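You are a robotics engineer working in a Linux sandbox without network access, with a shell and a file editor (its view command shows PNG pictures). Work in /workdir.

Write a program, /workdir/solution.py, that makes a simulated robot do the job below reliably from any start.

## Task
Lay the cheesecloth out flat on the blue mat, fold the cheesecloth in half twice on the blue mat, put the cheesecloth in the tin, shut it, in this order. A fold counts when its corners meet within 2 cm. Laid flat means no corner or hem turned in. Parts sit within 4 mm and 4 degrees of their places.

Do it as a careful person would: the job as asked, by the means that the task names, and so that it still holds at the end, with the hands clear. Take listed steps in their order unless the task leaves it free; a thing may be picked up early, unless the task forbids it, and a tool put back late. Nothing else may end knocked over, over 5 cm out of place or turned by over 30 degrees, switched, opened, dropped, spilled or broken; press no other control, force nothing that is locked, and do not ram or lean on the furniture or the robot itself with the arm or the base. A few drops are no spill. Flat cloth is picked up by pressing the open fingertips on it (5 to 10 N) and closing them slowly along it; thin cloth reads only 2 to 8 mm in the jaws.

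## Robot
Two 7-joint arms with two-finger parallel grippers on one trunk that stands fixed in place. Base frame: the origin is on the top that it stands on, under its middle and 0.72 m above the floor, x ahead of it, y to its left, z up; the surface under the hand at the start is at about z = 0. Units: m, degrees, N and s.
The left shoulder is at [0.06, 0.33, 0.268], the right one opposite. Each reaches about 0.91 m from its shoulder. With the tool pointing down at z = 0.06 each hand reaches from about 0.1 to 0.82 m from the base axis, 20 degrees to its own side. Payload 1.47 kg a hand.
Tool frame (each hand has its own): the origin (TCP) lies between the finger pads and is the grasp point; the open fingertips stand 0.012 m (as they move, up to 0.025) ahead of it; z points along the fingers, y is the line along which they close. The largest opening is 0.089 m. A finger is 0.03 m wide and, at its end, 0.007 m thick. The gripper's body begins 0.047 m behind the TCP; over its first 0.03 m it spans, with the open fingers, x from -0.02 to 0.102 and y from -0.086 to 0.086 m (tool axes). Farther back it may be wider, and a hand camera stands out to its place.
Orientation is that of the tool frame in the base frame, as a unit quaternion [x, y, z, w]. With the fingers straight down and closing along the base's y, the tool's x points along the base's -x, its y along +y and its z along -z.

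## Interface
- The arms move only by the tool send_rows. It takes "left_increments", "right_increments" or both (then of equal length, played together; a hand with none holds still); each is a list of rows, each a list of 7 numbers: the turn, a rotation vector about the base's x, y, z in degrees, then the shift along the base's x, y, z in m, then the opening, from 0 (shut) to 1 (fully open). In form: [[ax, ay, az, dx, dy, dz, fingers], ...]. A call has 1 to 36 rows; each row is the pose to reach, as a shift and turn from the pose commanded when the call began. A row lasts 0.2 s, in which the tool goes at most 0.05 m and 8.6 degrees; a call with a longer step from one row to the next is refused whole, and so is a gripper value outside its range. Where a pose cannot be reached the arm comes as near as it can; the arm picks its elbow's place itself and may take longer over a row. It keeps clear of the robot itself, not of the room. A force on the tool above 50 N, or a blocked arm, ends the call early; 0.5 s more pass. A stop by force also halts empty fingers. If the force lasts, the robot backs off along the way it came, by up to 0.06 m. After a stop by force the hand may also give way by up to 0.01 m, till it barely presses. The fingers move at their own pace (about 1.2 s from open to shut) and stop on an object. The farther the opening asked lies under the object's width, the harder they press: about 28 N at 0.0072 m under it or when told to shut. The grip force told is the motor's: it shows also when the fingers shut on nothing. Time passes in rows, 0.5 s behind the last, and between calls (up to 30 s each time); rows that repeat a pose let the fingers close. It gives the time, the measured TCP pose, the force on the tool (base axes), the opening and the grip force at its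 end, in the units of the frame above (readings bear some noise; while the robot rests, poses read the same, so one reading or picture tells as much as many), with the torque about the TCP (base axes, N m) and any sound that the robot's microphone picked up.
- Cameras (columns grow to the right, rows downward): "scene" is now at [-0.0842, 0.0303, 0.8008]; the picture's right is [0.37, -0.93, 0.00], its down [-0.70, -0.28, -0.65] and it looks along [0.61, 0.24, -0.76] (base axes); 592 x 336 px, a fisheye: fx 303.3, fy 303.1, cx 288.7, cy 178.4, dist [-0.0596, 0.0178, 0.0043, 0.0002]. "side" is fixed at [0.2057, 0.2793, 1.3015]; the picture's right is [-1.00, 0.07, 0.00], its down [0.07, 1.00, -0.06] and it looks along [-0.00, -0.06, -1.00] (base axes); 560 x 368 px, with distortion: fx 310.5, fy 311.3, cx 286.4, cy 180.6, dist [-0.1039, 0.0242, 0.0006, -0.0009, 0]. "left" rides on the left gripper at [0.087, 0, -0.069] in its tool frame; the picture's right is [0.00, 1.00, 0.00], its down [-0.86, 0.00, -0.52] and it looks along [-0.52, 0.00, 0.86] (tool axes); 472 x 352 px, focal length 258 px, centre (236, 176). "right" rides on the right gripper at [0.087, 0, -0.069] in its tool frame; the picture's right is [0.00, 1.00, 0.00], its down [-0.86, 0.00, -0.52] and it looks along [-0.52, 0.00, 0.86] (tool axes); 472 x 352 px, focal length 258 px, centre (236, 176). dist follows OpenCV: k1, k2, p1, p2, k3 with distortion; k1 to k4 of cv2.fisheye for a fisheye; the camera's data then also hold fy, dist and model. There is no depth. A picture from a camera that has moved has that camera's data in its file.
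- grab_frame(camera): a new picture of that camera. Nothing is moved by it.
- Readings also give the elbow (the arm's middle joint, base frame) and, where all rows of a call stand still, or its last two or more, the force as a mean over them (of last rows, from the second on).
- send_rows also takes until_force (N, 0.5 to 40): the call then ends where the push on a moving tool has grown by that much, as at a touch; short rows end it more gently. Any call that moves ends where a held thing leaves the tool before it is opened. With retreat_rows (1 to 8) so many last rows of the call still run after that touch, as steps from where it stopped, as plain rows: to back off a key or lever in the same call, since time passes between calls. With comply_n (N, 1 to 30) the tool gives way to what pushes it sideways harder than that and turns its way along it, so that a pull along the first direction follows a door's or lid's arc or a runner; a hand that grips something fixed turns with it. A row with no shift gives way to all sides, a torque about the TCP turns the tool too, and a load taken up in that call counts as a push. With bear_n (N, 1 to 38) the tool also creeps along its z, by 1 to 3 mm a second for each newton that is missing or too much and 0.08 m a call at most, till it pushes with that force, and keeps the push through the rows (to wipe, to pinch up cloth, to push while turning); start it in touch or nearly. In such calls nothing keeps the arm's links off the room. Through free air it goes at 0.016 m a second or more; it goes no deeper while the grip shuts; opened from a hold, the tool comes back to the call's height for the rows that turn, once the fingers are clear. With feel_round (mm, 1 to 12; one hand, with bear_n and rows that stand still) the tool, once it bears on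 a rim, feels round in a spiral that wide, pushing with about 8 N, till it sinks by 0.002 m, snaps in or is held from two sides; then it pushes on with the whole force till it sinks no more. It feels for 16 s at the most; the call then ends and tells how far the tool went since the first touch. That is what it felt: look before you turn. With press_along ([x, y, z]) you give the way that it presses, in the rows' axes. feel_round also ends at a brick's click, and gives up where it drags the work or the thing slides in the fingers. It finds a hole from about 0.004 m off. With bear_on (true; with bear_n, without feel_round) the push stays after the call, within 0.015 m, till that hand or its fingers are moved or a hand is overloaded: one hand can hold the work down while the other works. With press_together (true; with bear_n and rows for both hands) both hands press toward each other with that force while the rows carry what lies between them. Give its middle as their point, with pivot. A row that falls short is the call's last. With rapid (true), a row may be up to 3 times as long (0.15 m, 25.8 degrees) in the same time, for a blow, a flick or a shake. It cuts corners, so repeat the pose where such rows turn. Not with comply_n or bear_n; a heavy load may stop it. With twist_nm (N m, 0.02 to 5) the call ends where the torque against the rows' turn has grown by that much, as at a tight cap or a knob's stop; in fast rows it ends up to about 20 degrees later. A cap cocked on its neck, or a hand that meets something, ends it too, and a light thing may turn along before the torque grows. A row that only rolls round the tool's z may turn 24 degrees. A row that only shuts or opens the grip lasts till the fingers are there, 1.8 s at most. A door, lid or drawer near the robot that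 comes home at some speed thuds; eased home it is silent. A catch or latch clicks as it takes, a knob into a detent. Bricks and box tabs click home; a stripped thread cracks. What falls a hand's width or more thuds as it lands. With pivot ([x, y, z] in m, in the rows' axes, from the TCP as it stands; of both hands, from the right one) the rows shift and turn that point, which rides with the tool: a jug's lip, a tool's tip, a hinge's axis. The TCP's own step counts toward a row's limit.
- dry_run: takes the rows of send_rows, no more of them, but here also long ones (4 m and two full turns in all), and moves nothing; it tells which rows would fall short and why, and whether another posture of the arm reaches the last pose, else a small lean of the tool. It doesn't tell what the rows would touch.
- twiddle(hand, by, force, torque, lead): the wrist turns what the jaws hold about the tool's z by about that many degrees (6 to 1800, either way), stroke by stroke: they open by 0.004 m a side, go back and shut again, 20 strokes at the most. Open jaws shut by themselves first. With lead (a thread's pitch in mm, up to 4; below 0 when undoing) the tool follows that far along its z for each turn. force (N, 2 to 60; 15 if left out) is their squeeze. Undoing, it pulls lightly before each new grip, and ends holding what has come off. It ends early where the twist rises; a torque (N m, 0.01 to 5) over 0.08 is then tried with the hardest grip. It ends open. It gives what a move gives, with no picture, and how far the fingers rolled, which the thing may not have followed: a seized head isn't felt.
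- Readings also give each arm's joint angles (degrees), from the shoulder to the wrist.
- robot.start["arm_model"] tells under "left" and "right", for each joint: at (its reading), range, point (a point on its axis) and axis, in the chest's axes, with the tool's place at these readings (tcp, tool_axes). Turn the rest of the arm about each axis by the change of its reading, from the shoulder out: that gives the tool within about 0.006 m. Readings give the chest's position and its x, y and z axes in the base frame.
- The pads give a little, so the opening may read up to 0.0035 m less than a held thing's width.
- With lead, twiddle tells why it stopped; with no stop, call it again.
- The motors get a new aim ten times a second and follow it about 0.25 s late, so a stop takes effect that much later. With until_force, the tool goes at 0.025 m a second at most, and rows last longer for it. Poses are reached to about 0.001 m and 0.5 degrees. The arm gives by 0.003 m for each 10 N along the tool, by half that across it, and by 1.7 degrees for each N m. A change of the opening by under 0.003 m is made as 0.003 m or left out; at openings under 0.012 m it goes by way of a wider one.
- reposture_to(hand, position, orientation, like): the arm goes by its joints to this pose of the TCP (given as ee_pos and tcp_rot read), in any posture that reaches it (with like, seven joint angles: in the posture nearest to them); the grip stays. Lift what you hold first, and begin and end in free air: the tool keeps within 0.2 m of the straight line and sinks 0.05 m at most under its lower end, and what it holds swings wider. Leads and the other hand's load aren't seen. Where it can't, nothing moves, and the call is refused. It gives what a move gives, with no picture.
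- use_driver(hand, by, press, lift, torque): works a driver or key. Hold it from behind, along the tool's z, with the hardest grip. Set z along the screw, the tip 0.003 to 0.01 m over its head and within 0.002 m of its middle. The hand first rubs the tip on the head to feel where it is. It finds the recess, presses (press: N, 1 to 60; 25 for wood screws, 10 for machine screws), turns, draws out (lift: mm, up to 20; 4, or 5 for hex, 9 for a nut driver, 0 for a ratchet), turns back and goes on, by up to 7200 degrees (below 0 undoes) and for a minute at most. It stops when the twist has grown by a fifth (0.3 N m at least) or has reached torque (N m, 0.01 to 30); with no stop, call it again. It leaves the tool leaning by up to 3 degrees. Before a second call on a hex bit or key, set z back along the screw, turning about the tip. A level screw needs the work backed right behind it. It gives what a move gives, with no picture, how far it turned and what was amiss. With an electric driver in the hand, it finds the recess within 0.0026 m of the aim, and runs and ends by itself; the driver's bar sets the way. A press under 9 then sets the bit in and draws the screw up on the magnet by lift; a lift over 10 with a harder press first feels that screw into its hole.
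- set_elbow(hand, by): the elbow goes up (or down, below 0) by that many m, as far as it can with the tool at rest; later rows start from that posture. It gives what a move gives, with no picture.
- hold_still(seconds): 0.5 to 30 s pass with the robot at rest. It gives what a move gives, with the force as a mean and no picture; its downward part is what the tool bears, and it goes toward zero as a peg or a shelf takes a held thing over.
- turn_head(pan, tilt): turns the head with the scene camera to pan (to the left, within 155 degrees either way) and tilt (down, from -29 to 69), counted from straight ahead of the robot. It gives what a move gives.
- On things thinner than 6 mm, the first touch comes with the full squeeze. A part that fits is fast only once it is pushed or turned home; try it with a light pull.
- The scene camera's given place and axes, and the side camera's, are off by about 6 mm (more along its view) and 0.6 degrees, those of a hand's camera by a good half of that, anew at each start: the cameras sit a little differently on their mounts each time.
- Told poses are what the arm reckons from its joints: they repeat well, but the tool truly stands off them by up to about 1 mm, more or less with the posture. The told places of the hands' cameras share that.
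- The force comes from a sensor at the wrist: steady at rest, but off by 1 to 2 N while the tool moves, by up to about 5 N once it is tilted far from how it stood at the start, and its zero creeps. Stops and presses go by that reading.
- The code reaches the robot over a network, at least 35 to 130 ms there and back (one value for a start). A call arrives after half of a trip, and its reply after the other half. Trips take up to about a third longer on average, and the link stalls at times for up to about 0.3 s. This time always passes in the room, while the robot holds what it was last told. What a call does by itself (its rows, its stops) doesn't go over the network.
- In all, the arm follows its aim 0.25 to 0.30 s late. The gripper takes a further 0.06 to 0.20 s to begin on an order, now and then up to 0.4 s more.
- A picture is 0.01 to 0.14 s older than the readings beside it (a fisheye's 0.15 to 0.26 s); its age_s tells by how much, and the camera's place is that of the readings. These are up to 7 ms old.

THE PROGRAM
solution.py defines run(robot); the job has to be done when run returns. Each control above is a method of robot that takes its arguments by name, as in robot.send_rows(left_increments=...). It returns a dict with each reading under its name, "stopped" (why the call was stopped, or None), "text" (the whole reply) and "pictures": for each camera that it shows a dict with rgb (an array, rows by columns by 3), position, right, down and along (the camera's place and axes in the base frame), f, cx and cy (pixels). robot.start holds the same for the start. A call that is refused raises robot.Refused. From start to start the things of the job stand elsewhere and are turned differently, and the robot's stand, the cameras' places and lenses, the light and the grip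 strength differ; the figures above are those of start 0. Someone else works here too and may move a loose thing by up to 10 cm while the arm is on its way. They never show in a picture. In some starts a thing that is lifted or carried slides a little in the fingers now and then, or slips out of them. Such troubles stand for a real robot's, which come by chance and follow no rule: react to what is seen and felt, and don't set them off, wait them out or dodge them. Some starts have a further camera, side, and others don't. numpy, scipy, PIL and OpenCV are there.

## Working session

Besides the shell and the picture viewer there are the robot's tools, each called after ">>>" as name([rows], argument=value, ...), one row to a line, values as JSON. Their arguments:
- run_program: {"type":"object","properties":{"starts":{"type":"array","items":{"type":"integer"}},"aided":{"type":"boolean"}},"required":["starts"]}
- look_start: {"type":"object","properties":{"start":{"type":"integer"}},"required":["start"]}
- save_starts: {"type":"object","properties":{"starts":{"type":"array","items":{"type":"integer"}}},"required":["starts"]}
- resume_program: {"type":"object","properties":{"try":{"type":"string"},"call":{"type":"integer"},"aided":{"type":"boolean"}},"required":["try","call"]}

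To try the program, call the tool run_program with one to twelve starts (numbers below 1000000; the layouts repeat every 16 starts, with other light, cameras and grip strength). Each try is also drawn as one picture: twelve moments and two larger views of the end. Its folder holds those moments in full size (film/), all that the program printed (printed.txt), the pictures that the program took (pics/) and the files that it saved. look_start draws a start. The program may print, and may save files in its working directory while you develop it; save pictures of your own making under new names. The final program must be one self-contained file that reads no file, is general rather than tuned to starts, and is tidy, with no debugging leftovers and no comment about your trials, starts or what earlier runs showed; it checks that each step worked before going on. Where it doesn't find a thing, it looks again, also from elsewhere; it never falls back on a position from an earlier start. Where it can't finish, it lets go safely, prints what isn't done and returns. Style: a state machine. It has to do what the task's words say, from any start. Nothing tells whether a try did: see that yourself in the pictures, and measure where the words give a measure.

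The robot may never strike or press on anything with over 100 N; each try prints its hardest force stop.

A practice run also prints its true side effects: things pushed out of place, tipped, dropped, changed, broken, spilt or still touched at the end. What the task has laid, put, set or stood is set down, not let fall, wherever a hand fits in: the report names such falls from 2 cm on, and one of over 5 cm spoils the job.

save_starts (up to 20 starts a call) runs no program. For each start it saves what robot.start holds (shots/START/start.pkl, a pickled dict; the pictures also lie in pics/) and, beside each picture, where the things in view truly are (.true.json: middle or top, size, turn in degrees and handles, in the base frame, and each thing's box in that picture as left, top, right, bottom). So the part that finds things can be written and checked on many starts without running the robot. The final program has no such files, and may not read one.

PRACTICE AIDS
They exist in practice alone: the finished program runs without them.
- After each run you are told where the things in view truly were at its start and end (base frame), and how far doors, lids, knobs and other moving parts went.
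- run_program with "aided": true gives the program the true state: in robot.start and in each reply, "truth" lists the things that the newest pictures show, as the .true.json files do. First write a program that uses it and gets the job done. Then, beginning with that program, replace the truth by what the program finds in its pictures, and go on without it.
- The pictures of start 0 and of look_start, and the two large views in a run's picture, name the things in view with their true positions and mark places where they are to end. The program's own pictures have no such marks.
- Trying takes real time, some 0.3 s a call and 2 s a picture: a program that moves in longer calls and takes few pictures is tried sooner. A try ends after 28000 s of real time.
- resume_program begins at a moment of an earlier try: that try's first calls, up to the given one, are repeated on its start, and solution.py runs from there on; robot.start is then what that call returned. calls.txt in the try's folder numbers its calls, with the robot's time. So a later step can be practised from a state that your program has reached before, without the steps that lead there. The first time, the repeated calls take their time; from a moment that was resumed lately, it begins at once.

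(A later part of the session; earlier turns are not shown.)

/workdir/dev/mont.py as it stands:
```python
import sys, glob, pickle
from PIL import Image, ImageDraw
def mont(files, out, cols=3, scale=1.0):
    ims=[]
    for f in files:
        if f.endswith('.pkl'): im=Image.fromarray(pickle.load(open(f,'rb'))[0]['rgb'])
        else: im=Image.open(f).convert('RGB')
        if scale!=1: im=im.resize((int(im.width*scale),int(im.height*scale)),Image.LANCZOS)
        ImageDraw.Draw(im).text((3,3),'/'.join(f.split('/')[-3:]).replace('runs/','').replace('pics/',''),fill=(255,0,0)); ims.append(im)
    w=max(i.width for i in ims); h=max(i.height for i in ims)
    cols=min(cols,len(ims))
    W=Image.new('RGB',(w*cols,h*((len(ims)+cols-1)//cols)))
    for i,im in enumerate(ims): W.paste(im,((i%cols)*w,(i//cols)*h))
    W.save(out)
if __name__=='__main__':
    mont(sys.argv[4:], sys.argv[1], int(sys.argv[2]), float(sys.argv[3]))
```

View /tmp/m1.png

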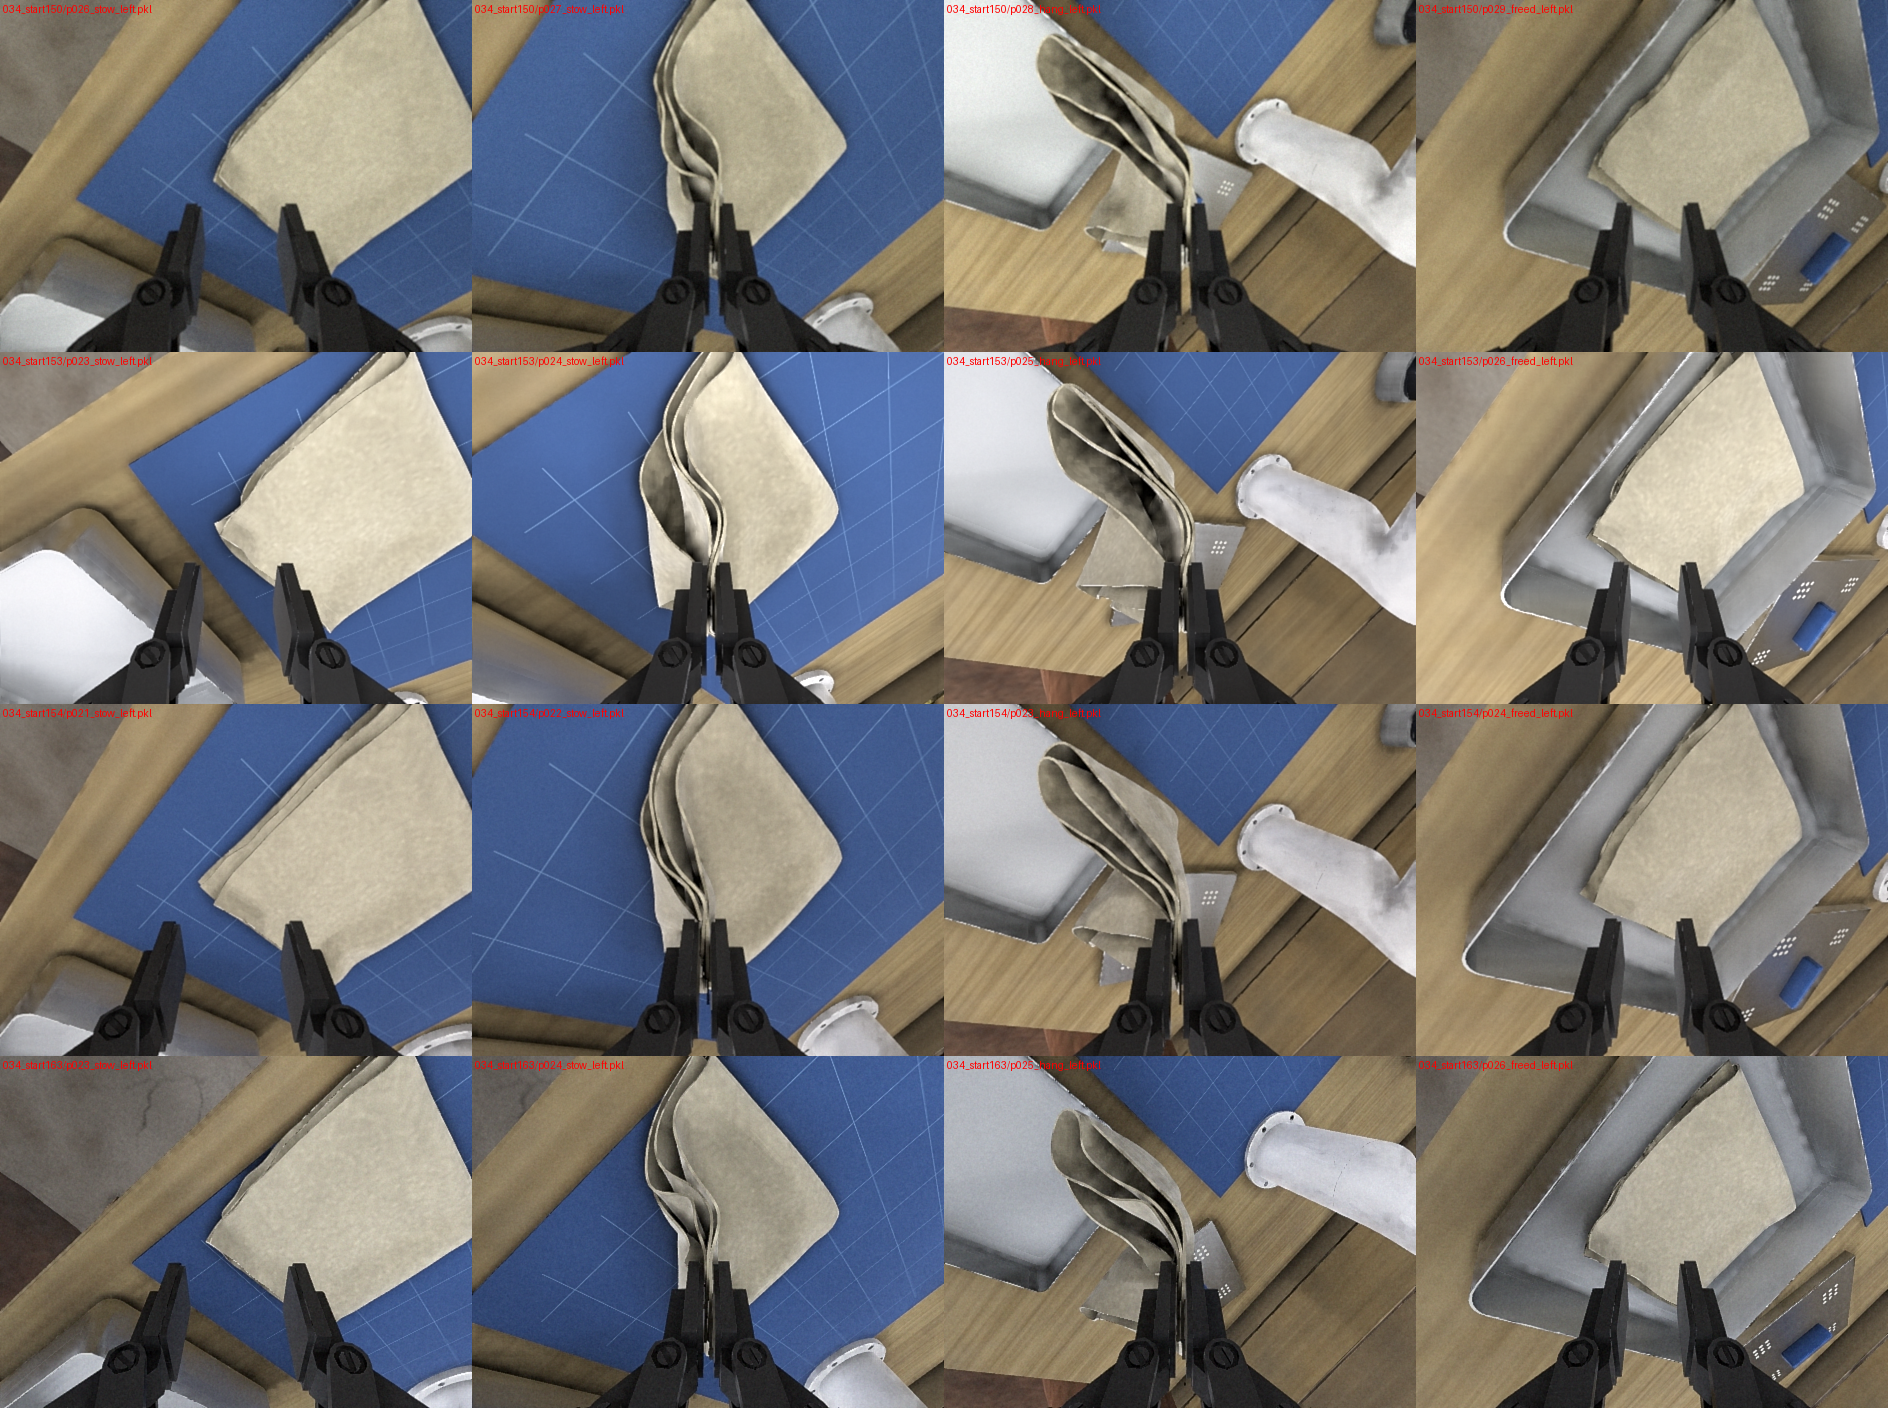

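```bash
cd /workdir; for n in 150 151 152 153 154 155 157 158 159 162 163; do echo == $n; grep -h "RES\|PRINT" runs/034_start$n/log.txt | sed -n '/RES fold2/,/RES pressed/p' | grep "strip\|scooped\|peek\|land\|open\|pressed" | cut -c5-190; done; cd dev; R=../runs/034_start; f=""; for n in 150 154 158 162; do f="$f $(ls ${R}$n/p*_fold_twice_left.pkl) $(ls ${R}$n/p*_open_left.pkl)"; done; python3 mont.py /tmp/m1.png 4 1.0 $f
```

```text
== 150
strip hand [0.436 0.175 0.246] [0.455 0.326 0.004] [[8, -1, 1], [8, -298, 1], [2, -298, 0]] 2D 298 3D 298 g 0.0883 0.0888 0.5 [0.02, -0.03, 0.0]
scooped hand [0.45  0.063 0.005] [0.461 0.32  0.004] [[8, -1, 1], [5, -261, 6], [0, -260, 0]] 2D 261 3D 261 g 0.0065 0.0043 10.4 [0.01, 0.09, 0.04]
peek hand [0.447 0.109 0.052] [0.461 0.32  0.004] [[8, -1, 1], [2, -214, 53], [-3, -213, 46]] 2D 214 3D 220 g 0.0055 0.0041 -0.3 [0.0, 0.02, 0.0]
land hand [0.452 0.281 0.014] [0.463 0.316 0.004] [[8, -2, 6], [4, -37, 14], [-1, -38, 8]] 2D 38 3D 40 g 0.0055 0.0041 2.1 [-0.02, 0.0, 0.01]
open hand [0.451 0.302 0.015] [0.463 0.316 0.004] [[8, -1, 1], [5, -2, 14], [1, -14, 19]] 2D 15 3D 24 g 0.0396 0.0403 0.1 [-0.01, 0.0, 0.0]
pressed hand [0.451 0.335 0.055] [0.46  0.325 0.004] [[8, -1, 0], [5, 2, 8], [2, -4, 13]] 2D 8 3D 15 g 0.0396 0.0403 0.0 [0.01, 0.04, 0.0]
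== 151
strip hand [0.43  0.225 0.246] [0.451 0.374 0.004] [[1, -1, 3], [4, -296, 3], [4, -298, 0]] 2D 298 3D 298 g 0.0887 0.0887 -0.2 [-0.03, -0.03, 0.02]
scooped hand [0.441 0.109 0.004] [0.456 0.367 0.004] [[0, 0, 3], [1, -265, 13], [-1, -263, 0]] 2D 265 3D 265 g 0.0108 0.0059 12.6 [-0.22, 0.17, 0.11]
open hand [0.435 0.362 0.009] [0.458 0.377 0.004] [[0, -1, 2], [-7, 0, 12], [-7, -35, 3]] 2D 36 3D 36 g 0.04 0.0403 3.7 [-0.07, -0.09, 0.01]
pressed hand [0.436 0.387 0.055] [0.449 0.407 0.004] [[1, -1, 2], [-7, 3, 5], [-2, -12, 20]] 2D 16 3D 23 g 0.04 0.0403 0.2 [-0.05, 0.01, 0.01]
== 152
strip hand [0.43  0.226 0.246] [0.448 0.387 0.004] [[7, -4, 0], [9, -297, 4], [2, -298, 0]] 2D 298 3D 298 g 0.0888 0.0888 -0.4 [0.05, 0.08, -0.01]
scooped hand [0.443 0.128 0.004] [0.452 0.382 0.004] [[7, -3, 0], [8, -258, 5], [2, -258, 0]] 2D 258 3D 258 g 0.0064 0.0044 11.1 [0.02, 0.13, 0.05]
peek hand [0.44  0.171 0.052] [0.453 0.385 0.004] [[7, -3, 0], [4, -218, 52], [-2, -218, 45]] 2D 218 3D 224 g 0.006 0.0044 -0.3 [0.03, 0.03, 0.0]
land hand [0.441 0.348 0.014] [0.454 0.384 0.004] [[7, -4, 0], [5, -39, 13], [-2, -40, 8]] 2D 40 3D 41 g 0.0052 0.0044 3.2 [0.02, -0.01, -0.01]
open hand [0.44  0.367 0.015] [0.455 0.385 0.004] [[7, -4, 0], [5, -10, 20], [-1, -21, 21]] 2D 21 3D 30 g 0.0396 0.0396 0.1 [0.02, -0.03, -0.01]
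pressed hand [0.44  0.4   0.056] [0.453 0.389 0.004] [[7, -3, 0], [7, 0, 10], [1, -6, 13]] 2D 8 3D 15 g 0.0396 0.0396 -0.3 [0.06, 0.04, -0.01]
== 153
strip hand [0.435 0.175 0.246] [0.453 0.325 0.004] [[7, -3, 1], [10, -298, 4], [5, -298, 0]] 2D 298 3D 298 g 0.0888 0.0888 0.6 [-0.05, 0.02, 0.0]
scooped hand [0.45  0.061 0.005] [0.456 0.319 0.004] [[8, -3, 1], [9, -264, 12], [4, -263, 0]] 2D 264 3D 264 g 0.0104 0.0111 11.8 [-0.24, 0.11, 0.06]
open hand [0.447 0.312 0.009] [0.457 0.331 0.004] [[8, -2, 7], [4, -4, 12], [0, -38, 3]] 2D 38 3D 38 g 0.0396 0.04 3.9 [-0.11, -0.05, 0.0]
pressed hand [0.448 0.338 0.054] [0.448 0.368 0.004] [[8, 0, 2], [3, 0, 4], [6, -20, 23]] 2D 21 3D 31 g 0.0396 0.04 0.9 [-0.03, 0.01, 0.0]
== 154
strip hand [0.435 0.175 0.246] [0.454 0.322 0.004] [[8, 1, 0], [7, -293, 9], [0, -297, 0]] 2D 298 3D 298 g 0.0886 0.0889 0.1 [-0.02, -0.09, 0.0]
scooped hand [0.451 0.061 0.004] [0.459 0.317 0.004] [[8, 1, 0], [3, -260, 25], [-4, -258, 0]] 2D 261 3D 262 g 0.0038 0.0035 11.9 [0.04, -0.01, 0.01]
peek hand [0.449 0.106 0.052] [0.46  0.318 0.004] [[7, 1, 0], [0, -216, 73], [-7, -213, 48]] 2D 217 3D 229 g 0.0032 0.0032 0.5 [0.04, 0.0, 0.0]
land hand [0.451 0.281 0.014] [0.46  0.315 0.004] [[8, -1, 0], [4, -34, 34], [-4, -35, 11]] 2D 36 3D 48 g 0.0032 0.0032 1.9 [0.04, -0.09, -0.01]
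open hand [0.452 0.301 0.015] [0.461 0.316 0.004] [[8, -1, 0], [5, 0, 2], [-5, -20, 21]] 2D 23 3D 31 g 0.0399 0.0395 0.5 [0.08, -0.04, -0.02]
pressed hand [0.451 0.335 0.054] [0.459 0.323 0.004] [[8, 0, 0], [6, 0, 2], [-4, -2, 17]] 2D 12 3D 21 g 0.0399 0.0395 0.1 [0.03, -0.09, -0.02]
== 155
strip hand [0.436 0.174 0.246] [0.457 0.328 0.004] [[2, -4, 1], [5, -297, 4], [0, -298, 0]] 2D 298 3D 298 g 0.0887 0.0887 -0.2 [0.01, -0.01, 0.0]
scooped hand [0.449 0.065 0.005] [0.463 0.325 0.004] [[1, -4, 1], [-1, -263, 6], [-4, -263, 0]] 2D 263 3D 263 g 0.0068 0.0119 12.6 [-0.02, 0.09, 0.0]
open hand [0.442 0.313 0.009] [0.466 0.336 0.004] [[1, -2, 1], [-9, -12, 14], [-16, -28, 23]] 2D 32 3D 40 g 0.0401 0.0394 3.5 [-0.09, -0.06, -0.01]
pressed hand [0.443 0.34  0.055] [0.46  0.352 0.004] [[2, -1, 1], [-9, -7, 8], [-14, -12, 20]] 2D 19 3D 27 g 0.0394 0.0394 0.0 [-0.01, 0.01, 0.0]
== 157
strip hand [0.363 0.124 0.227] [0.452 0.274 0.004] [[3, -2, 1], [6, -296, 2], [-1, -298, 0]] 2D 298 3D 298 g 0.0887 0.0887 -0.2 [0.02, -0.03, -0.01]
scooped hand [0.444 0.008 0.005] [0.457 0.268 0.004] [[3, -2, 1], [3, -266, 7], [-6, -265, 0]] 2D 266 3D 266 g 0.0105 0.0112 12.4 [-0.12, 0.11, 0.08]
open hand [0.442 0.26  0.009] [0.459 0.275 0.004] [[3, -1, 1], [-2, 0, 14], [-13, -14, 23]] 2D 21 3D 30 g 0.0409 0.04 4.6 [-0.07, -0.11, -0.03]
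pressed hand [0.441 0.286 0.054] [0.447 0.302 0.004] [[3, -1, 1], [-4, 1, 13], [-9, -10, 20]] 2D 15 3D 24 g 0.0403 0.04 0.2 [0.05, -0.01, -0.02]
== 158
strip hand [0.367 0.123 0.227] [0.459 0.276 0.004] [[3, -3, 1], [5, -297, 4], [0, -298, 0]] 2D 298 3D 298 g 0.0888 0.0888 0.3 [-0.09, 0.06, -0.04]
scooped hand [0.449 0.012 0.005] [0.464 0.271 0.004] [[2, -3, 1], [1, -267, 19], [-3, -264, 0]] 2D 267 3D 268 g 0.0109 0.0061 12.2 [-0.24, 0.24, 0.09]
peek hand [0.447 0.059 0.051] [0.464 0.271 0.004] [[2, -3, 1], [-1, -219, 65], [-5, -217, 44]] 2D 219 3D 228 g 0.0109 0.0045 -0.2 [-0.03, 0.09, 0.0]
land hand [0.45  0.23  0.014] [0.465 0.27  0.004] [[3, -4, 1], [1, -45, 31], [-55, -113, 6]] 2D 126 3D 126 g 0.0109 0.0045 0.2 [-0.05, 0.11, 0.0]
open hand [0.45  0.251 0.016] [0.465 0.27  0.004] [[3, -3, 1], [-1, 1, 6], [-56, -112, 6]] 2D 126 3D 126 g 0.04 0.0397 0.0 [-0.05, 0.08, -0.01]
pressed hand [0.449 0.284 0.055] [0.466 0.271 0.004] [[2, -3, 1], [-1, 1, 3], [-71, -105, 5]] 2D 127 3D 127 g 0.04 0.0397 0.1 [-0.04, 0.08, -0.01]
== 159
strip hand [0.431 0.225 0.246] [0.454 0.382 0.004] [[2, -1, 5], [3, -296, 7], [-5, -293, 0]] 2D 296 3D 296 g 0.0889 0.0889 -0.3 [0.08, 0.0, -0.02]
scooped hand [0.444 0.119 0.004] [0.456 0.378 0.004] [[3, -1, 5], [1, -261, 26], [-8, -263, 0]] 2D 263 3D 263 g 0.0092 0.0029 12.2 [-0.11, 0.09, 0.05]
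open hand [0.437 0.37  0.008] [0.457 0.385 0.004] [[2, -3, 11], [-5, -4, 11], [-99, -148, 9]] 2D 178 3D 178 g 0.0405 0.0396 1.8 [-0.01, 0.01, 0.0]
pressed hand [0.44  0.397 0.053] [0.459 0.385 0.004] [[3, -2, 3], [-3, -2, 4], [-116, -135, 12]] 2D 178 3D 179 g 0.0405 0.0396 -0.6 [0.0, -0.03, -0.02]
== 162
strip hand [0.43  0.226 0.246] [0.448 0.386 0.004] [[5, -4, 3], [4, -297, 4], [4, -298, 0]] 2D 298 3D 298 g 0.0888 0.0885 0.0 [-0.01, 0.04, 0.02]
scooped hand [0.44  0.123 0.004] [0.453 0.381 0.004] [[5, -4, 3], [0, -261, 4], [-4, -260, 4]] 2D 261 3D 261 g 0.0064 0.0064 12.0 [0.05, 0.11, 0.04]
peek hand [0.437 0.166 0.052] [0.453 0.381 0.004] [[5, -4, 3], [-3, -217, 52], [-7, -216, 52]] 2D 217 3D 223 g 0.0039 0.0045 -0.1 [-0.02, -0.01, 0.02]
land hand [0.441 0.339 0.015] [0.453 0.381 0.004] [[3, -3, 8], [1, -43, 14], [-3, -42, 13]] 2D 43 3D 45 g 0.0039 0.0045 3.2 [-0.02, 0.06, 0.02]
open hand [0.439 0.359 0.015] [0.452 0.382 0.004] [[4, -3, 3], [4, -5, 17], [0, -30, 19]] 2D 30 3D 36 g 0.0403 0.0395 -0.2 [0.03, 0.07, 0.02]
pressed hand [0.439 0.393 0.055] [0.453 0.383 0.004] [[4, -2, 1], [5, 2, 8], [2, -8, 15]] 2D 10 3D 17 g 0.0403 0.0395 -0.3 [0.0, 0.07, 0.02]
== 163
strip hand [0.431 0.225 0.246] [0.449 0.381 0.004] [[8, -3, 1], [11, -299, 2], [2, -297, 0]] 2D 299 3D 299 g 0.0888 0.0888 0.2 [-0.07, -0.02, -0.01]
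scooped hand [0.448 0.12  0.004] [0.454 0.376 0.004] [[8, -4, 0], [8, -258, 3], [-2, -257, 0]] 2D 258 3D 258 g 0.0052 0.0044 12.5 [0.03, -0.06, -0.03]
open hand [0.441 0.365 0.009] [0.449 0.382 0.004] [[6, -4, 4], [6, -17, 22], [-4, -25, 21]] 2D 25 3D 33 g 0.0396 0.04 2.4 [-0.07, -0.06, -0.01]
pressed hand [0.443 0.394 0.054] [0.448 0.392 0.004] [[5, -2, 0], [3, 1, 10], [-5, -3, 15]] 2D 10 3D 18 g 0.0396 0.04 -0.4 [-0.02, -0.05, -0.02]
```

View /tmp/m1.png

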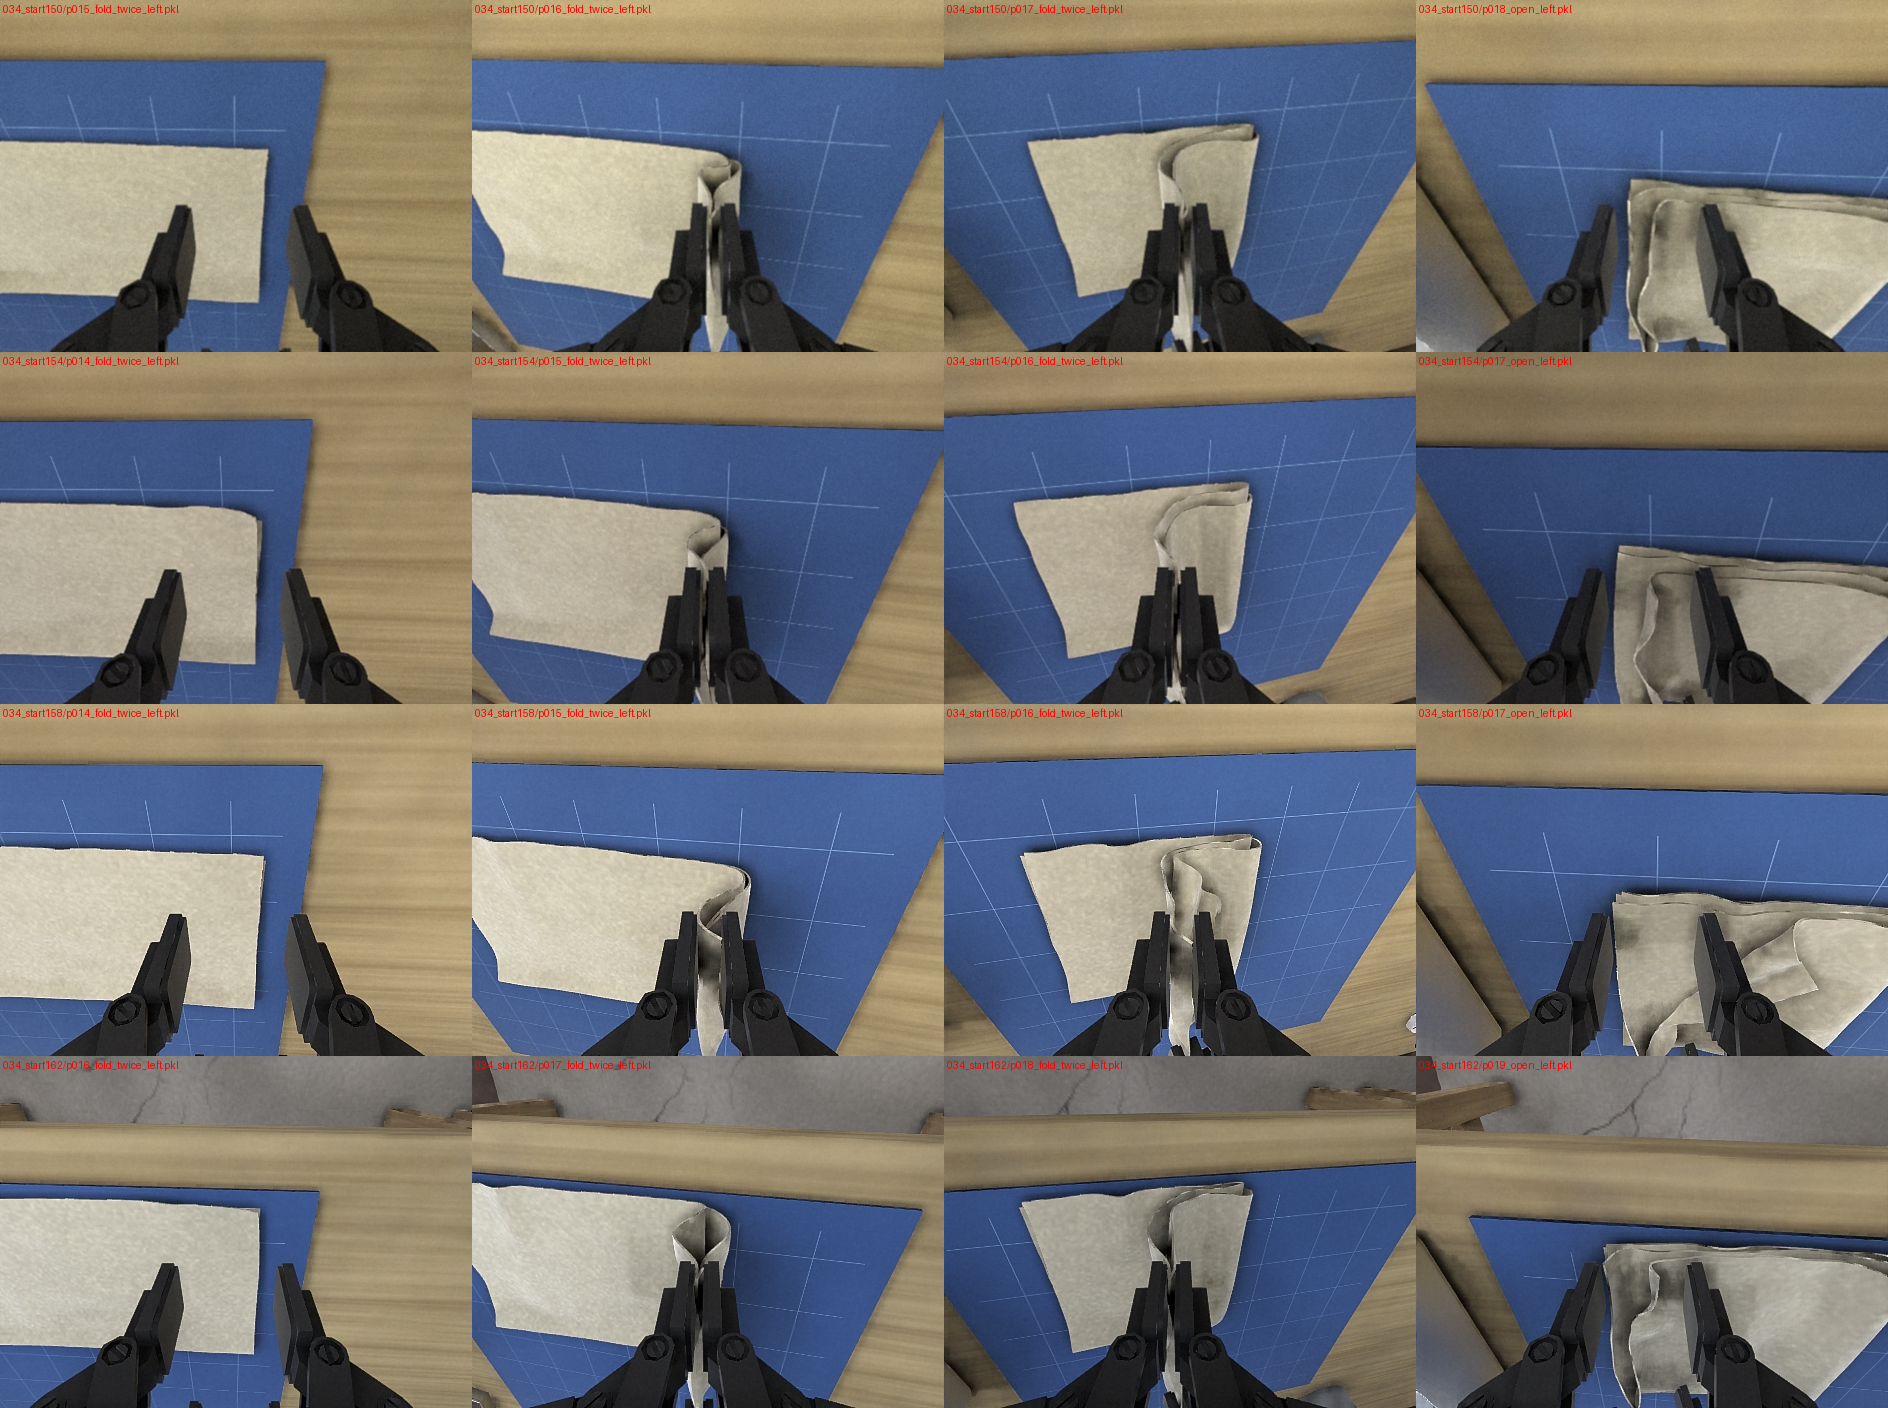

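```bash
cd /workdir; cat src/x8.py src/x9.py | cut -c1-220; cat src/z_resume.py; for d in runs/02[2-9]_* runs/030_* ; do echo $d $(grep -h "^     scoop" $d/log.txt | awk '{printf "%s:%.1f ", substr($3,1,1), $2*1000}') $(grep -h "^TAKE" $d/solution.py | cut -c1-14); done
```

```text
exec(open('/workdir/src/z_resume.py').read())
def setup(job): pass
def own(tag, pic=True):
    job = JOB[0]
    if pic: snap(tag, 'left')
    c = np.array(truth(job.body, 'cheesecloth')['own_corners']); p = job.body.pose('left').tips
    log('RES', tag, 'hand', p[1:].round(3), 'free', c[0], c[1], 'diff', ((c[1] - c[0]) * 1e3).round(), 'held', ((c[3] - c[2]) * 1e3).round(), job.body.gap('left'), job.body.gap('right'))
def _run(robot):
    job = self = resumed(robot, '021'); job.stage = FOLDED_ONCE; STATE[0] = 'x'
    job.cloth = job.scene.cloth('left', job.scene.camera('left'))
    body, fingers, scene, cloth, box = self.body, self.fingers, self.scene, self.cloth, self.cloth.box()
    along = unit(90 + wrap(box.yaw - 90, 180))
    ahead, end = unit(heading(along) - 90), cloth.rim(box.middle, -along)
    far, near = (cloth.rim(end + 0.03 * along, side) - 0.03 * along for side in (ahead, -ahead))
    spots = {'left': Spot(cloth.rim(far - 0.02 * ahead, -along), along, -180, 90),
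             'right': Spot(cloth.rim(near + 0.012 * ahead, -along), along, 0, 90)}
    body.go('left', body.eased('left', [*(far + 0.2 * along), 0.1], -180))
    down = fingers.scoop(spots, STRIP_TAKE, {'left': 4 * along, 'right': 3 * along + 14 * ahead})
    start, beside = down['left'].tips[:2], (down['right'].tips - down['left'].tips)[:2] @ ahead
    def at(place, z, pitch=-12, turn=0.0):
        side, left = unit(turn), unit(turn + 90)
        return {'left': Pose.tips_at([*place, z], turn - 180, pitch * left - 6 * side),
                'right': Pose.tips_at([*(place + beside * side), z + 0.002], turn, 7 * left + 14 * side)}
    fingers.carry(at(start + 0.005 * along, 0.025, 0, heading(ahead)), at(start + 0.04 * along, 0.07, -4), speed=0.1)
    own('peek', False); own('peek')
    x, y = min(scene.mat_high[0], 0.47) - 0.035, scene.mat_low[1]
    def go(*pts, **k):
        fingers.carry(*(at((x, y + p[0]), *p[1:]) for p in pts), **{'speed': 0.1, **k}); own(str(pts[-1][:2]))
    go((0.1, 0.2), (0.0, 0.29), (-0.02, 0.3), speed=0.12, wait=3)
    go((0.02, 0.27), (0.12, 0.2))
    go((0.22, 0.11, -18))
    go((0.285, 0.04, -22))
    go((0.25, 0.07, -20), (0.18, 0.095, -14))
    go((0.12, 0.08, -6))
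    go((0.075, 0.045, -6), (0.055, 0.02, -6))
    log('RES second')
    go((0.1, 0.1), (0.1, 0.2), (0.0, 0.29), (-0.02, 0.3), speed=0.12, wait=3)
    go((0.02, 0.27), (0.12, 0.2), (0.22, 0.11, -18), (0.26, 0.07, -20))
    go((0.19, 0.105, -14), (0.12, 0.085, -6), speed=0.18)
    go((0.075, 0.045, -6), (0.055, 0.02, -6), speed=0.15)
    os.system('grep RES log.txt >> printed.txt')
exec(open('/workdir/src/z_resume.py').read())
RUN = int(re.search(r'/(\d+)_start', os.getcwd()).group(1))
def setup(job): pass
def own(tag, pic=False):
    job = JOB[0]
    if pic: snap(tag, 'left')
    c = np.array(truth(job.body, 'cheesecloth')['own_corners']); p = job.body.pose('left').tips
    log('RES', tag, 'hand', p.round(3), c[0], ((c[1:] - c[0]) * 1e3).round().astype(int).tolist(), job.body.gap('left'), job.body.gap('right'), job.body.now['left_ft_force'][2], job.body.now['left_ft_torque'])
def _run(robot):
    job = self = resumed(robot, '021'); job.stage = FOLDED_ONCE; STATE[0] = 'x'
    job.cloth = job.scene.cloth('left', job.scene.camera('left'))
    body, fingers, scene, cloth, box = self.body, self.fingers, self.scene, self.cloth, self.cloth.box()
    take, tilt = [(0.04, 3.5), (0.05, 3), (0.06, 2.6)][RUN % 3]
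    log('RES', take, tilt)
    along = unit(90 + wrap(box.yaw - 90, 180))
    ahead, end = unit(heading(along) - 90), cloth.rim(box.middle, -along)
    far, near = (cloth.rim(end + 0.03 * along, side) - 0.03 * along for side in (ahead, -ahead))
    spots = {'left': Spot(cloth.rim(far - 0.017 * ahead, -along), along, -180, 90),
             'right': Spot(cloth.rim(near + 0.012 * ahead, -along), along, 0, 90)}
    body.go('left', body.eased('left', [*(far + 0.2 * along), 0.1], -180))
    down = fingers.scoop(spots, take, {'left': tilt * along, 'right': tilt * along + 14 * ahead})
    start, beside = down['left'].tips[:2], (down['right'].tips - down['left'].tips)[:2] @ ahead * ahead
    def at(place, z, left_pitch, right_pitch, opening=0):
        poses = {'left': Pose.tips_at([*place, z], down['left'].yaw, left_pitch * along - 4 * ahead),
                'right': Pose.tips_at([*(place + beside), z + 0.005], down['right'].yaw, right_pitch * along + 13 * ahead)}
        for h, pose in poses.items():
            side = pose.rot.apply([0, 1, 0]); poses[h] = pose.moved(side * np.sign(side[:2] @ along) * opening * JAW / 2)
        return poses
    left_end = cloth.rim(box.middle, along)
    target = cloth.rim(cloth.rim(left_end - 0.025 * along, ahead) - 0.017 * ahead, along)
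    fingers.carry(at(start + 0.005 * along, 0.025, 0, 4), at(start + 0.05 * along, 0.06, -3, 6), speed=0.1); own('peek')
    fingers.carry(at((start + target - take * along) / 2, 0.085, -10, 8), at(target - (take + 0.05) * along, 0.07, -12, 12), speed=0.1); own('over')
    land = target - (take + 0.004) * along
    fingers.carry(at(land - 0.01 * along, 0.04, -8, 14), at(land, 0.014, 0, 15), speed=0.08, wait=1); own('land', True)
    ops = [0.12, 0.24, 0.36, 0.45, 0.45]
    body.play({h: [at(land, 0.014, 4 * o / 0.45, 15 + 5 * o / 0.45, o)[h] for o in ops] for h in HANDS}, dict.fromkeys(HANDS, ops)); own('open', True)
    for k in (-0.02, -0.005, 0.012):
        body.move(at(target + k * along, 0.012, 4, 22, 0.45), speed=0.04); own('sweep%d' % (k * 1e3), k != -0.005)
    body.move(at(target, 0.06, 0, 22, 0.45)); own('up', True)
    body.move({'right': body.pose('right').moved([0, -0.25, 0.04])}, may_lean=True)
    job.stage = FOLDED_TWICE; job.cloth_at = target + [-0.05, -0.07]
    job.find_cloth(); own('end')

import glob
def resumed(robot, tag):
    """fills in what a resumed start lacks; gives the saved calibration"""
    n = start_no(); first = pickle.load(open(f'/workdir/shots/{n if os.path.exists(f"/workdir/shots/{n}") else n % 16}/start.pkl', 'rb'))
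    pk = {f: pickle.load(open(f, 'rb')) for f in sorted(glob.glob(f'/workdir/runs/{tag}_start{n}/p0*.pkl')) if 'survey' not in f}
    t = robot.start.get('time')
    now = min((p[1] for p in pk.values()), key=lambda x: abs(x['time'] - t))
    for k, v in {**first, **now}.items(): robot.start.setdefault(k, v)
    job = Job(robot); s = job.scene
    for f, p in pk.items():
        h = f[:-4].split('_')[-1]; s.mount[h], s.wood[h], s.edge_x, (s.mat_low, s.mat_high) = p[2]['mount'], p[2]['wood'], p[2]['edge_x'], p[2]['mat']
    job.surveyed = True; job.body.elbow_limit = s.mat_high[0] - 0.58
    job.cloth_at = np.array(truth(job.body, 'cheesecloth')['centre'][:2]) if truth(job.body, 'cheesecloth') else (s.mat_low + s.mat_high) / 2
    return job
def spread(body):
    c = np.array(truth(body, 'cheesecloth')['own_corners']); d = np.linalg.norm(c[:, None] - c, axis=2).max()
    return f'spread {d*1e3:.0f} rel {((c - c[c[:, 2].argmin()]) * 1e3).round().astype(int).tolist()}'
runs/022_start116 l:5.1 r:2.0
runs/023_start116
runs/024_start116 l:5.1 r:2.3
runs/025_start116 l:4.7 r:2.7
runs/026_start116 l:6.6 r:3.1
runs/027_start116 l:5.9 r:4.7
runs/028_start116 l:3.5 r:4.3
runs/029_start116 l:9.0 r:4.3
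runs/030_start142 l:9.2 r:6.4 l:4.1 l:4.3 TAKE = 0.04
runs/030_start143 l:3.2 r:2.0 TAKE = 0.04
runs/030_start144 l:8.0 r:6.0 l:4.8 TAKE = 0.04
runs/030_start146 l:4.3 r:4.3 l:4.0 l:4.3 TAKE = 0.04
runs/030_start148 l:5.5 r:4.4 l:4.4 l:4.4 TAKE = 0.04
runs/030_start150 TAKE = 0.04
```

```bash
cd /workdir; cut -c1-200 runs/034_start156/log.txt | grep -v "calib" | sed -n 1,140p | grep -v "^     B(" | cut -c1-190 | head -120; cd dev; python3 mont.py /tmp/m1.png 4 1.0 $(ls ../runs/034_start156/p0*.pkl | grep -v survey)
```

```text
0.0 == survey (stage 0; call 0)
30.0 == assess (stage 0; call 18)
35.3 pic 9 assess own [[0.076, -0.124, 0.002], [0.077, -0.037, 0.001], [0.181, 0.001, 0.001], [0.295, -0.201, 0.002]] open 0.35 top 0.058
     C([ 0.2978 -0.2014] ang 91 out -33 run 103,80 sc 0.98)
     C([ 0.1825 -0.0012] ang 87 out 69 run 36,30 sc 0.83)
     C([ 0.0811 -0.0347] ang 99 out 126 run 57,30 sc 0.69)
35.3 == take_heap (stage 0; call 21)
     pinch {'right': 0.0029}
51.4 == draw_out (stage 0; call 26)
60.1 == take_trailing_corner (stage 0; call 28)
63.9 pic 10 take_trailing_corner own [[0.345, -0.086, 0.001], [0.21, 0.034, 0.001], [0.424, -0.039, 0.002], [0.312, -0.243, 0.011]] open 0.46 top 0.044
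     C([ 0.4292 -0.0117] ang 85 out 36 run 33,49 sc 0.80)
     C([0.245 0.088] ang 103 out 105 run 61,146 sc 0.60)
     C([0.2063 0.0335] ang 98 out -172 run 30,39 sc 0.40)
     pinch {'left': 0.0029}
     span 0.324
86.0 == draw_out (stage 0; call 39)
93.0 == take_trailing_corner (stage 0; call 41)
96.2 pic 11 take_trailing_corner own [[0.311, 0.074, 0.004], [0.33, 0.322, 0.007], [0.296, 0.281, 0.004], [0.337, 0.078, 0.004]] open 0.42 top 0.037
     C([0.2127 0.1099] ang 88 out -154 run 155,256 sc 0.99)
     C([0.3553 0.0591] ang 94 out -69 run 103,164 sc 0.94)
     pinch {'right': 0.0024}
     span 0.310
119.2 == draw_out (stage 0; call 54)
127.4 == take_trailing_corner (stage 0; call 56)
130.4 pic 12 take_trailing_corner own [[0.291, -0.142, 0.001], [0.358, 0.118, 0.004], [0.346, -0.075, 0.002], [0.311, -0.212, 0.001]] open 0.43 top 0.039
     C([0.3591 0.1169] ang 89 out 91 run 97,85 sc 1.00)
     C([ 0.2185 -0.147 ] ang 106 out -168 run 30,243 sc 0.38)
     pinch {'left': 0.0024}
     span 0.350
142.0 == halve (stage 0; call 64)
150.8 == take_side_corner (stage 0; call 68)
152.8 pic 13 take_side_corner own [[0.245, -0.061, 0.008], [0.397, 0.186, 0.004], [0.282, 0.036, 0.001], [0.409, -0.151, 0.001]] open 0.5 top 0.026
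     C([ 0.2433 -0.063 ] ang 87 out -164 run 218,97 sc 0.98)
     C([0.2825 0.035 ] ang 106 out 162 run 22,42 sc 0.29)
     C([ 0.4178 -0.1819] ang 58 out -134 run 30,14 sc 0.02)
     room 0.043
     room 0.043
     room 0.044
     pinch {'left': 0.0029}
164.6 == lay (stage 0; call 74)
     room 0.023
PRINT lay: the hands would come too near each other
164.6 == recover (stage 0; call 74)
     room 0.044
     room 0.044
168.9 == assess (stage 0; call 77)
175.8 pic 14 assess own [[0.245, -0.063, 0.002], [0.396, 0.187, 0.004], [0.281, 0.036, 0.001], [0.413, -0.151, 0.001]] open 0.52 top 0.027
     C([ 0.4264 -0.1871] ang 83 out -87 run 36,61 sc 0.58)
     C([0.2821 0.0371] ang 106 out 163 run 22,36 sc 0.27)
     C([ 0.2481 -0.0629] ang 108 out -173 run 24,97 sc 0.25)
176.9 pic 15 assess own [[0.245, -0.063, 0.002], [0.396, 0.187, 0.004], [0.281, 0.036, 0.001], [0.413, -0.151, 0.001]] open 0.52 top 0.027
     C([ 0.4291 -0.1862] ang 85 out -84 run 33,230 sc 0.85)
     C([ 0.2475 -0.0626] ang 107 out -172 run 24,97 sc 0.29)
     C([0.2818 0.0368] ang 106 out 162 run 22,39 sc 0.29)
176.9 == take_heap (stage 0; call 83)
     pinch {'right': 0.0029}
185.4 == draw_out (stage 0; call 87)
193.4 == take_trailing_corner (stage 0; call 89)
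196.6 pic 16 take_trailing_corner own [[0.323, -0.128, 0.001], [0.335, 0.098, 0.004], [0.333, 0.015, 0.001], [0.311, -0.203, 0.001]] open 0.46 top 0.038
     C([0.3353 0.0978] ang 86 out 98 run 174,97 sc 0.96)
     C([0.4175 0.0212] ang 128 out 11 run 57,30 sc 0.01)
     pinch {'left': 0.0024}
     span 0.320
218.2 == draw_out (stage 0; call 100)
225.8 == take_trailing_corner (stage 0; call 102)
228.9 pic 17 take_trailing_corner own [[0.273, 0.218, 0.004], [0.334, 0.343, 0.004], [0.309, 0.257, 0.004], [0.321, 0.047, 0.001]] open 0.39 top 0.037
     C([0.3172 0.0341] ang 105 out -102 run 42,85 sc 0.49)
     pinch {'right': 0.0033}
     span 0.353
246.9 == halve (stage 0; call 110)
257.0 == take_side_corner (stage 0; call 114)
258.9 pic 18 take_side_corner own [[0.24, -0.036, 0.006], [0.392, 0.199, 0.004], [0.291, 0.033, 0.002], [0.411, -0.164, 0.008]] open 0.54 top 0.027
     C([ 0.239  -0.0378] ang 91 out -170 run 230,195 sc 1.00)
     C([ 0.4171 -0.1912] ang 67 out -114 run 33,16 sc 0.09)
     pinch {'left': 0.0033}
271.0 == lay (stage 0; call 120)
     room 0.037
     span 0.199
286.6 == assess (stage 1; call 127)
292.3 pic 19 assess own [[0.151, 0.36, 0.006], [0.447, 0.35, 0.001], [0.431, 0.06, 0.007], [0.171, 0.096, 0.006]] open 0.98 top 0.012
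293.3 pic 20 assess own [[0.151, 0.36, 0.006], [0.447, 0.35, 0.001], [0.431, 0.06, 0.007], [0.171, 0.096, 0.006]] open 0.98 top 0.012
PRINT assess: the cloth does not lie as it should
293.3 == recover (stage 0; call 133)
293.3 == assess (stage 0; call 133)
294.8 pic 21 assess own [[0.151, 0.36, 0.006], [0.447, 0.35, 0.001], [0.431, 0.06, 0.007], [0.171, 0.096, 0.006]] open 0.98 top 0.012
     C([0.431  0.0567] ang 93 out -48 run 301,49 sc 0.96)
     C([0.1511 0.3589] ang 98 out 136 run 285,301 sc 0.83)
295.7 pic 22 assess own [[0.151, 0.36, 0.006], [0.447, 0.35, 0.001], [0.431, 0.06, 0.007], [0.171, 0.096, 0.006]] open 0.98 top 0.012
     C([0.1509 0.359 ] ang 97 out 136 run 285,301 sc 0.85)
     C([0.4305 0.0583] ang 104 out -44 run 301,22 sc 0.35)
     C([0.1708 0.0672] ang 140 out -115 run 270,53 sc 0.00)
295.7 == take_heap (stage 0; call 137)
     pinch {'left': 0.0029}
313.9 == draw_out (stage 0; call 143)
325.7 == take_trailing_corner (stage 0; call 146)
329.0 pic 23 take_trailing_corner own [[0.395, 0.016, 0.001], [0.273, 0.15, 0.009], [0.319, 0.384, 0.013], [0.266, 0.17, 0.018]] open 0.42 top 0.04
     C([0.4039 0.0024] ang 79 out -77 run 33,206 sc 0.66)
     pinch {'right': 0.0035}
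     span 0.373
347.4 == halve (stage 0; call 154)
357.1 == take_side_corner (stage 0; call 158)
361.7 pic 24 take_side_corner own [[0.442, -0.202, 0.015], [0.29, -0.042, 0.002], [0.428, 0.187, 0.003], [0.284, -0.019, 0.016]] open 0.47 top 0.026
     C([0.4318 0.1868] ang 86 out 84 run 53,24 sc 0.64)
     room 0.047
     room 0.047
     pinch {'left': 0.0068}
375.9 == lay (stage 0; call 166)
     room 0.033
     room 0.049
     span 0.171
PRINT lay: the hands do not hold the ends of one hem
380.2 == give_up (stage 0; call 168)
     room 0.031
     room 0.030
PRINT Not done: lay the cloth out flat, fold it once, fold it again, put it in the tin, shut the tin
PRINT ['give_up'] 1230
```

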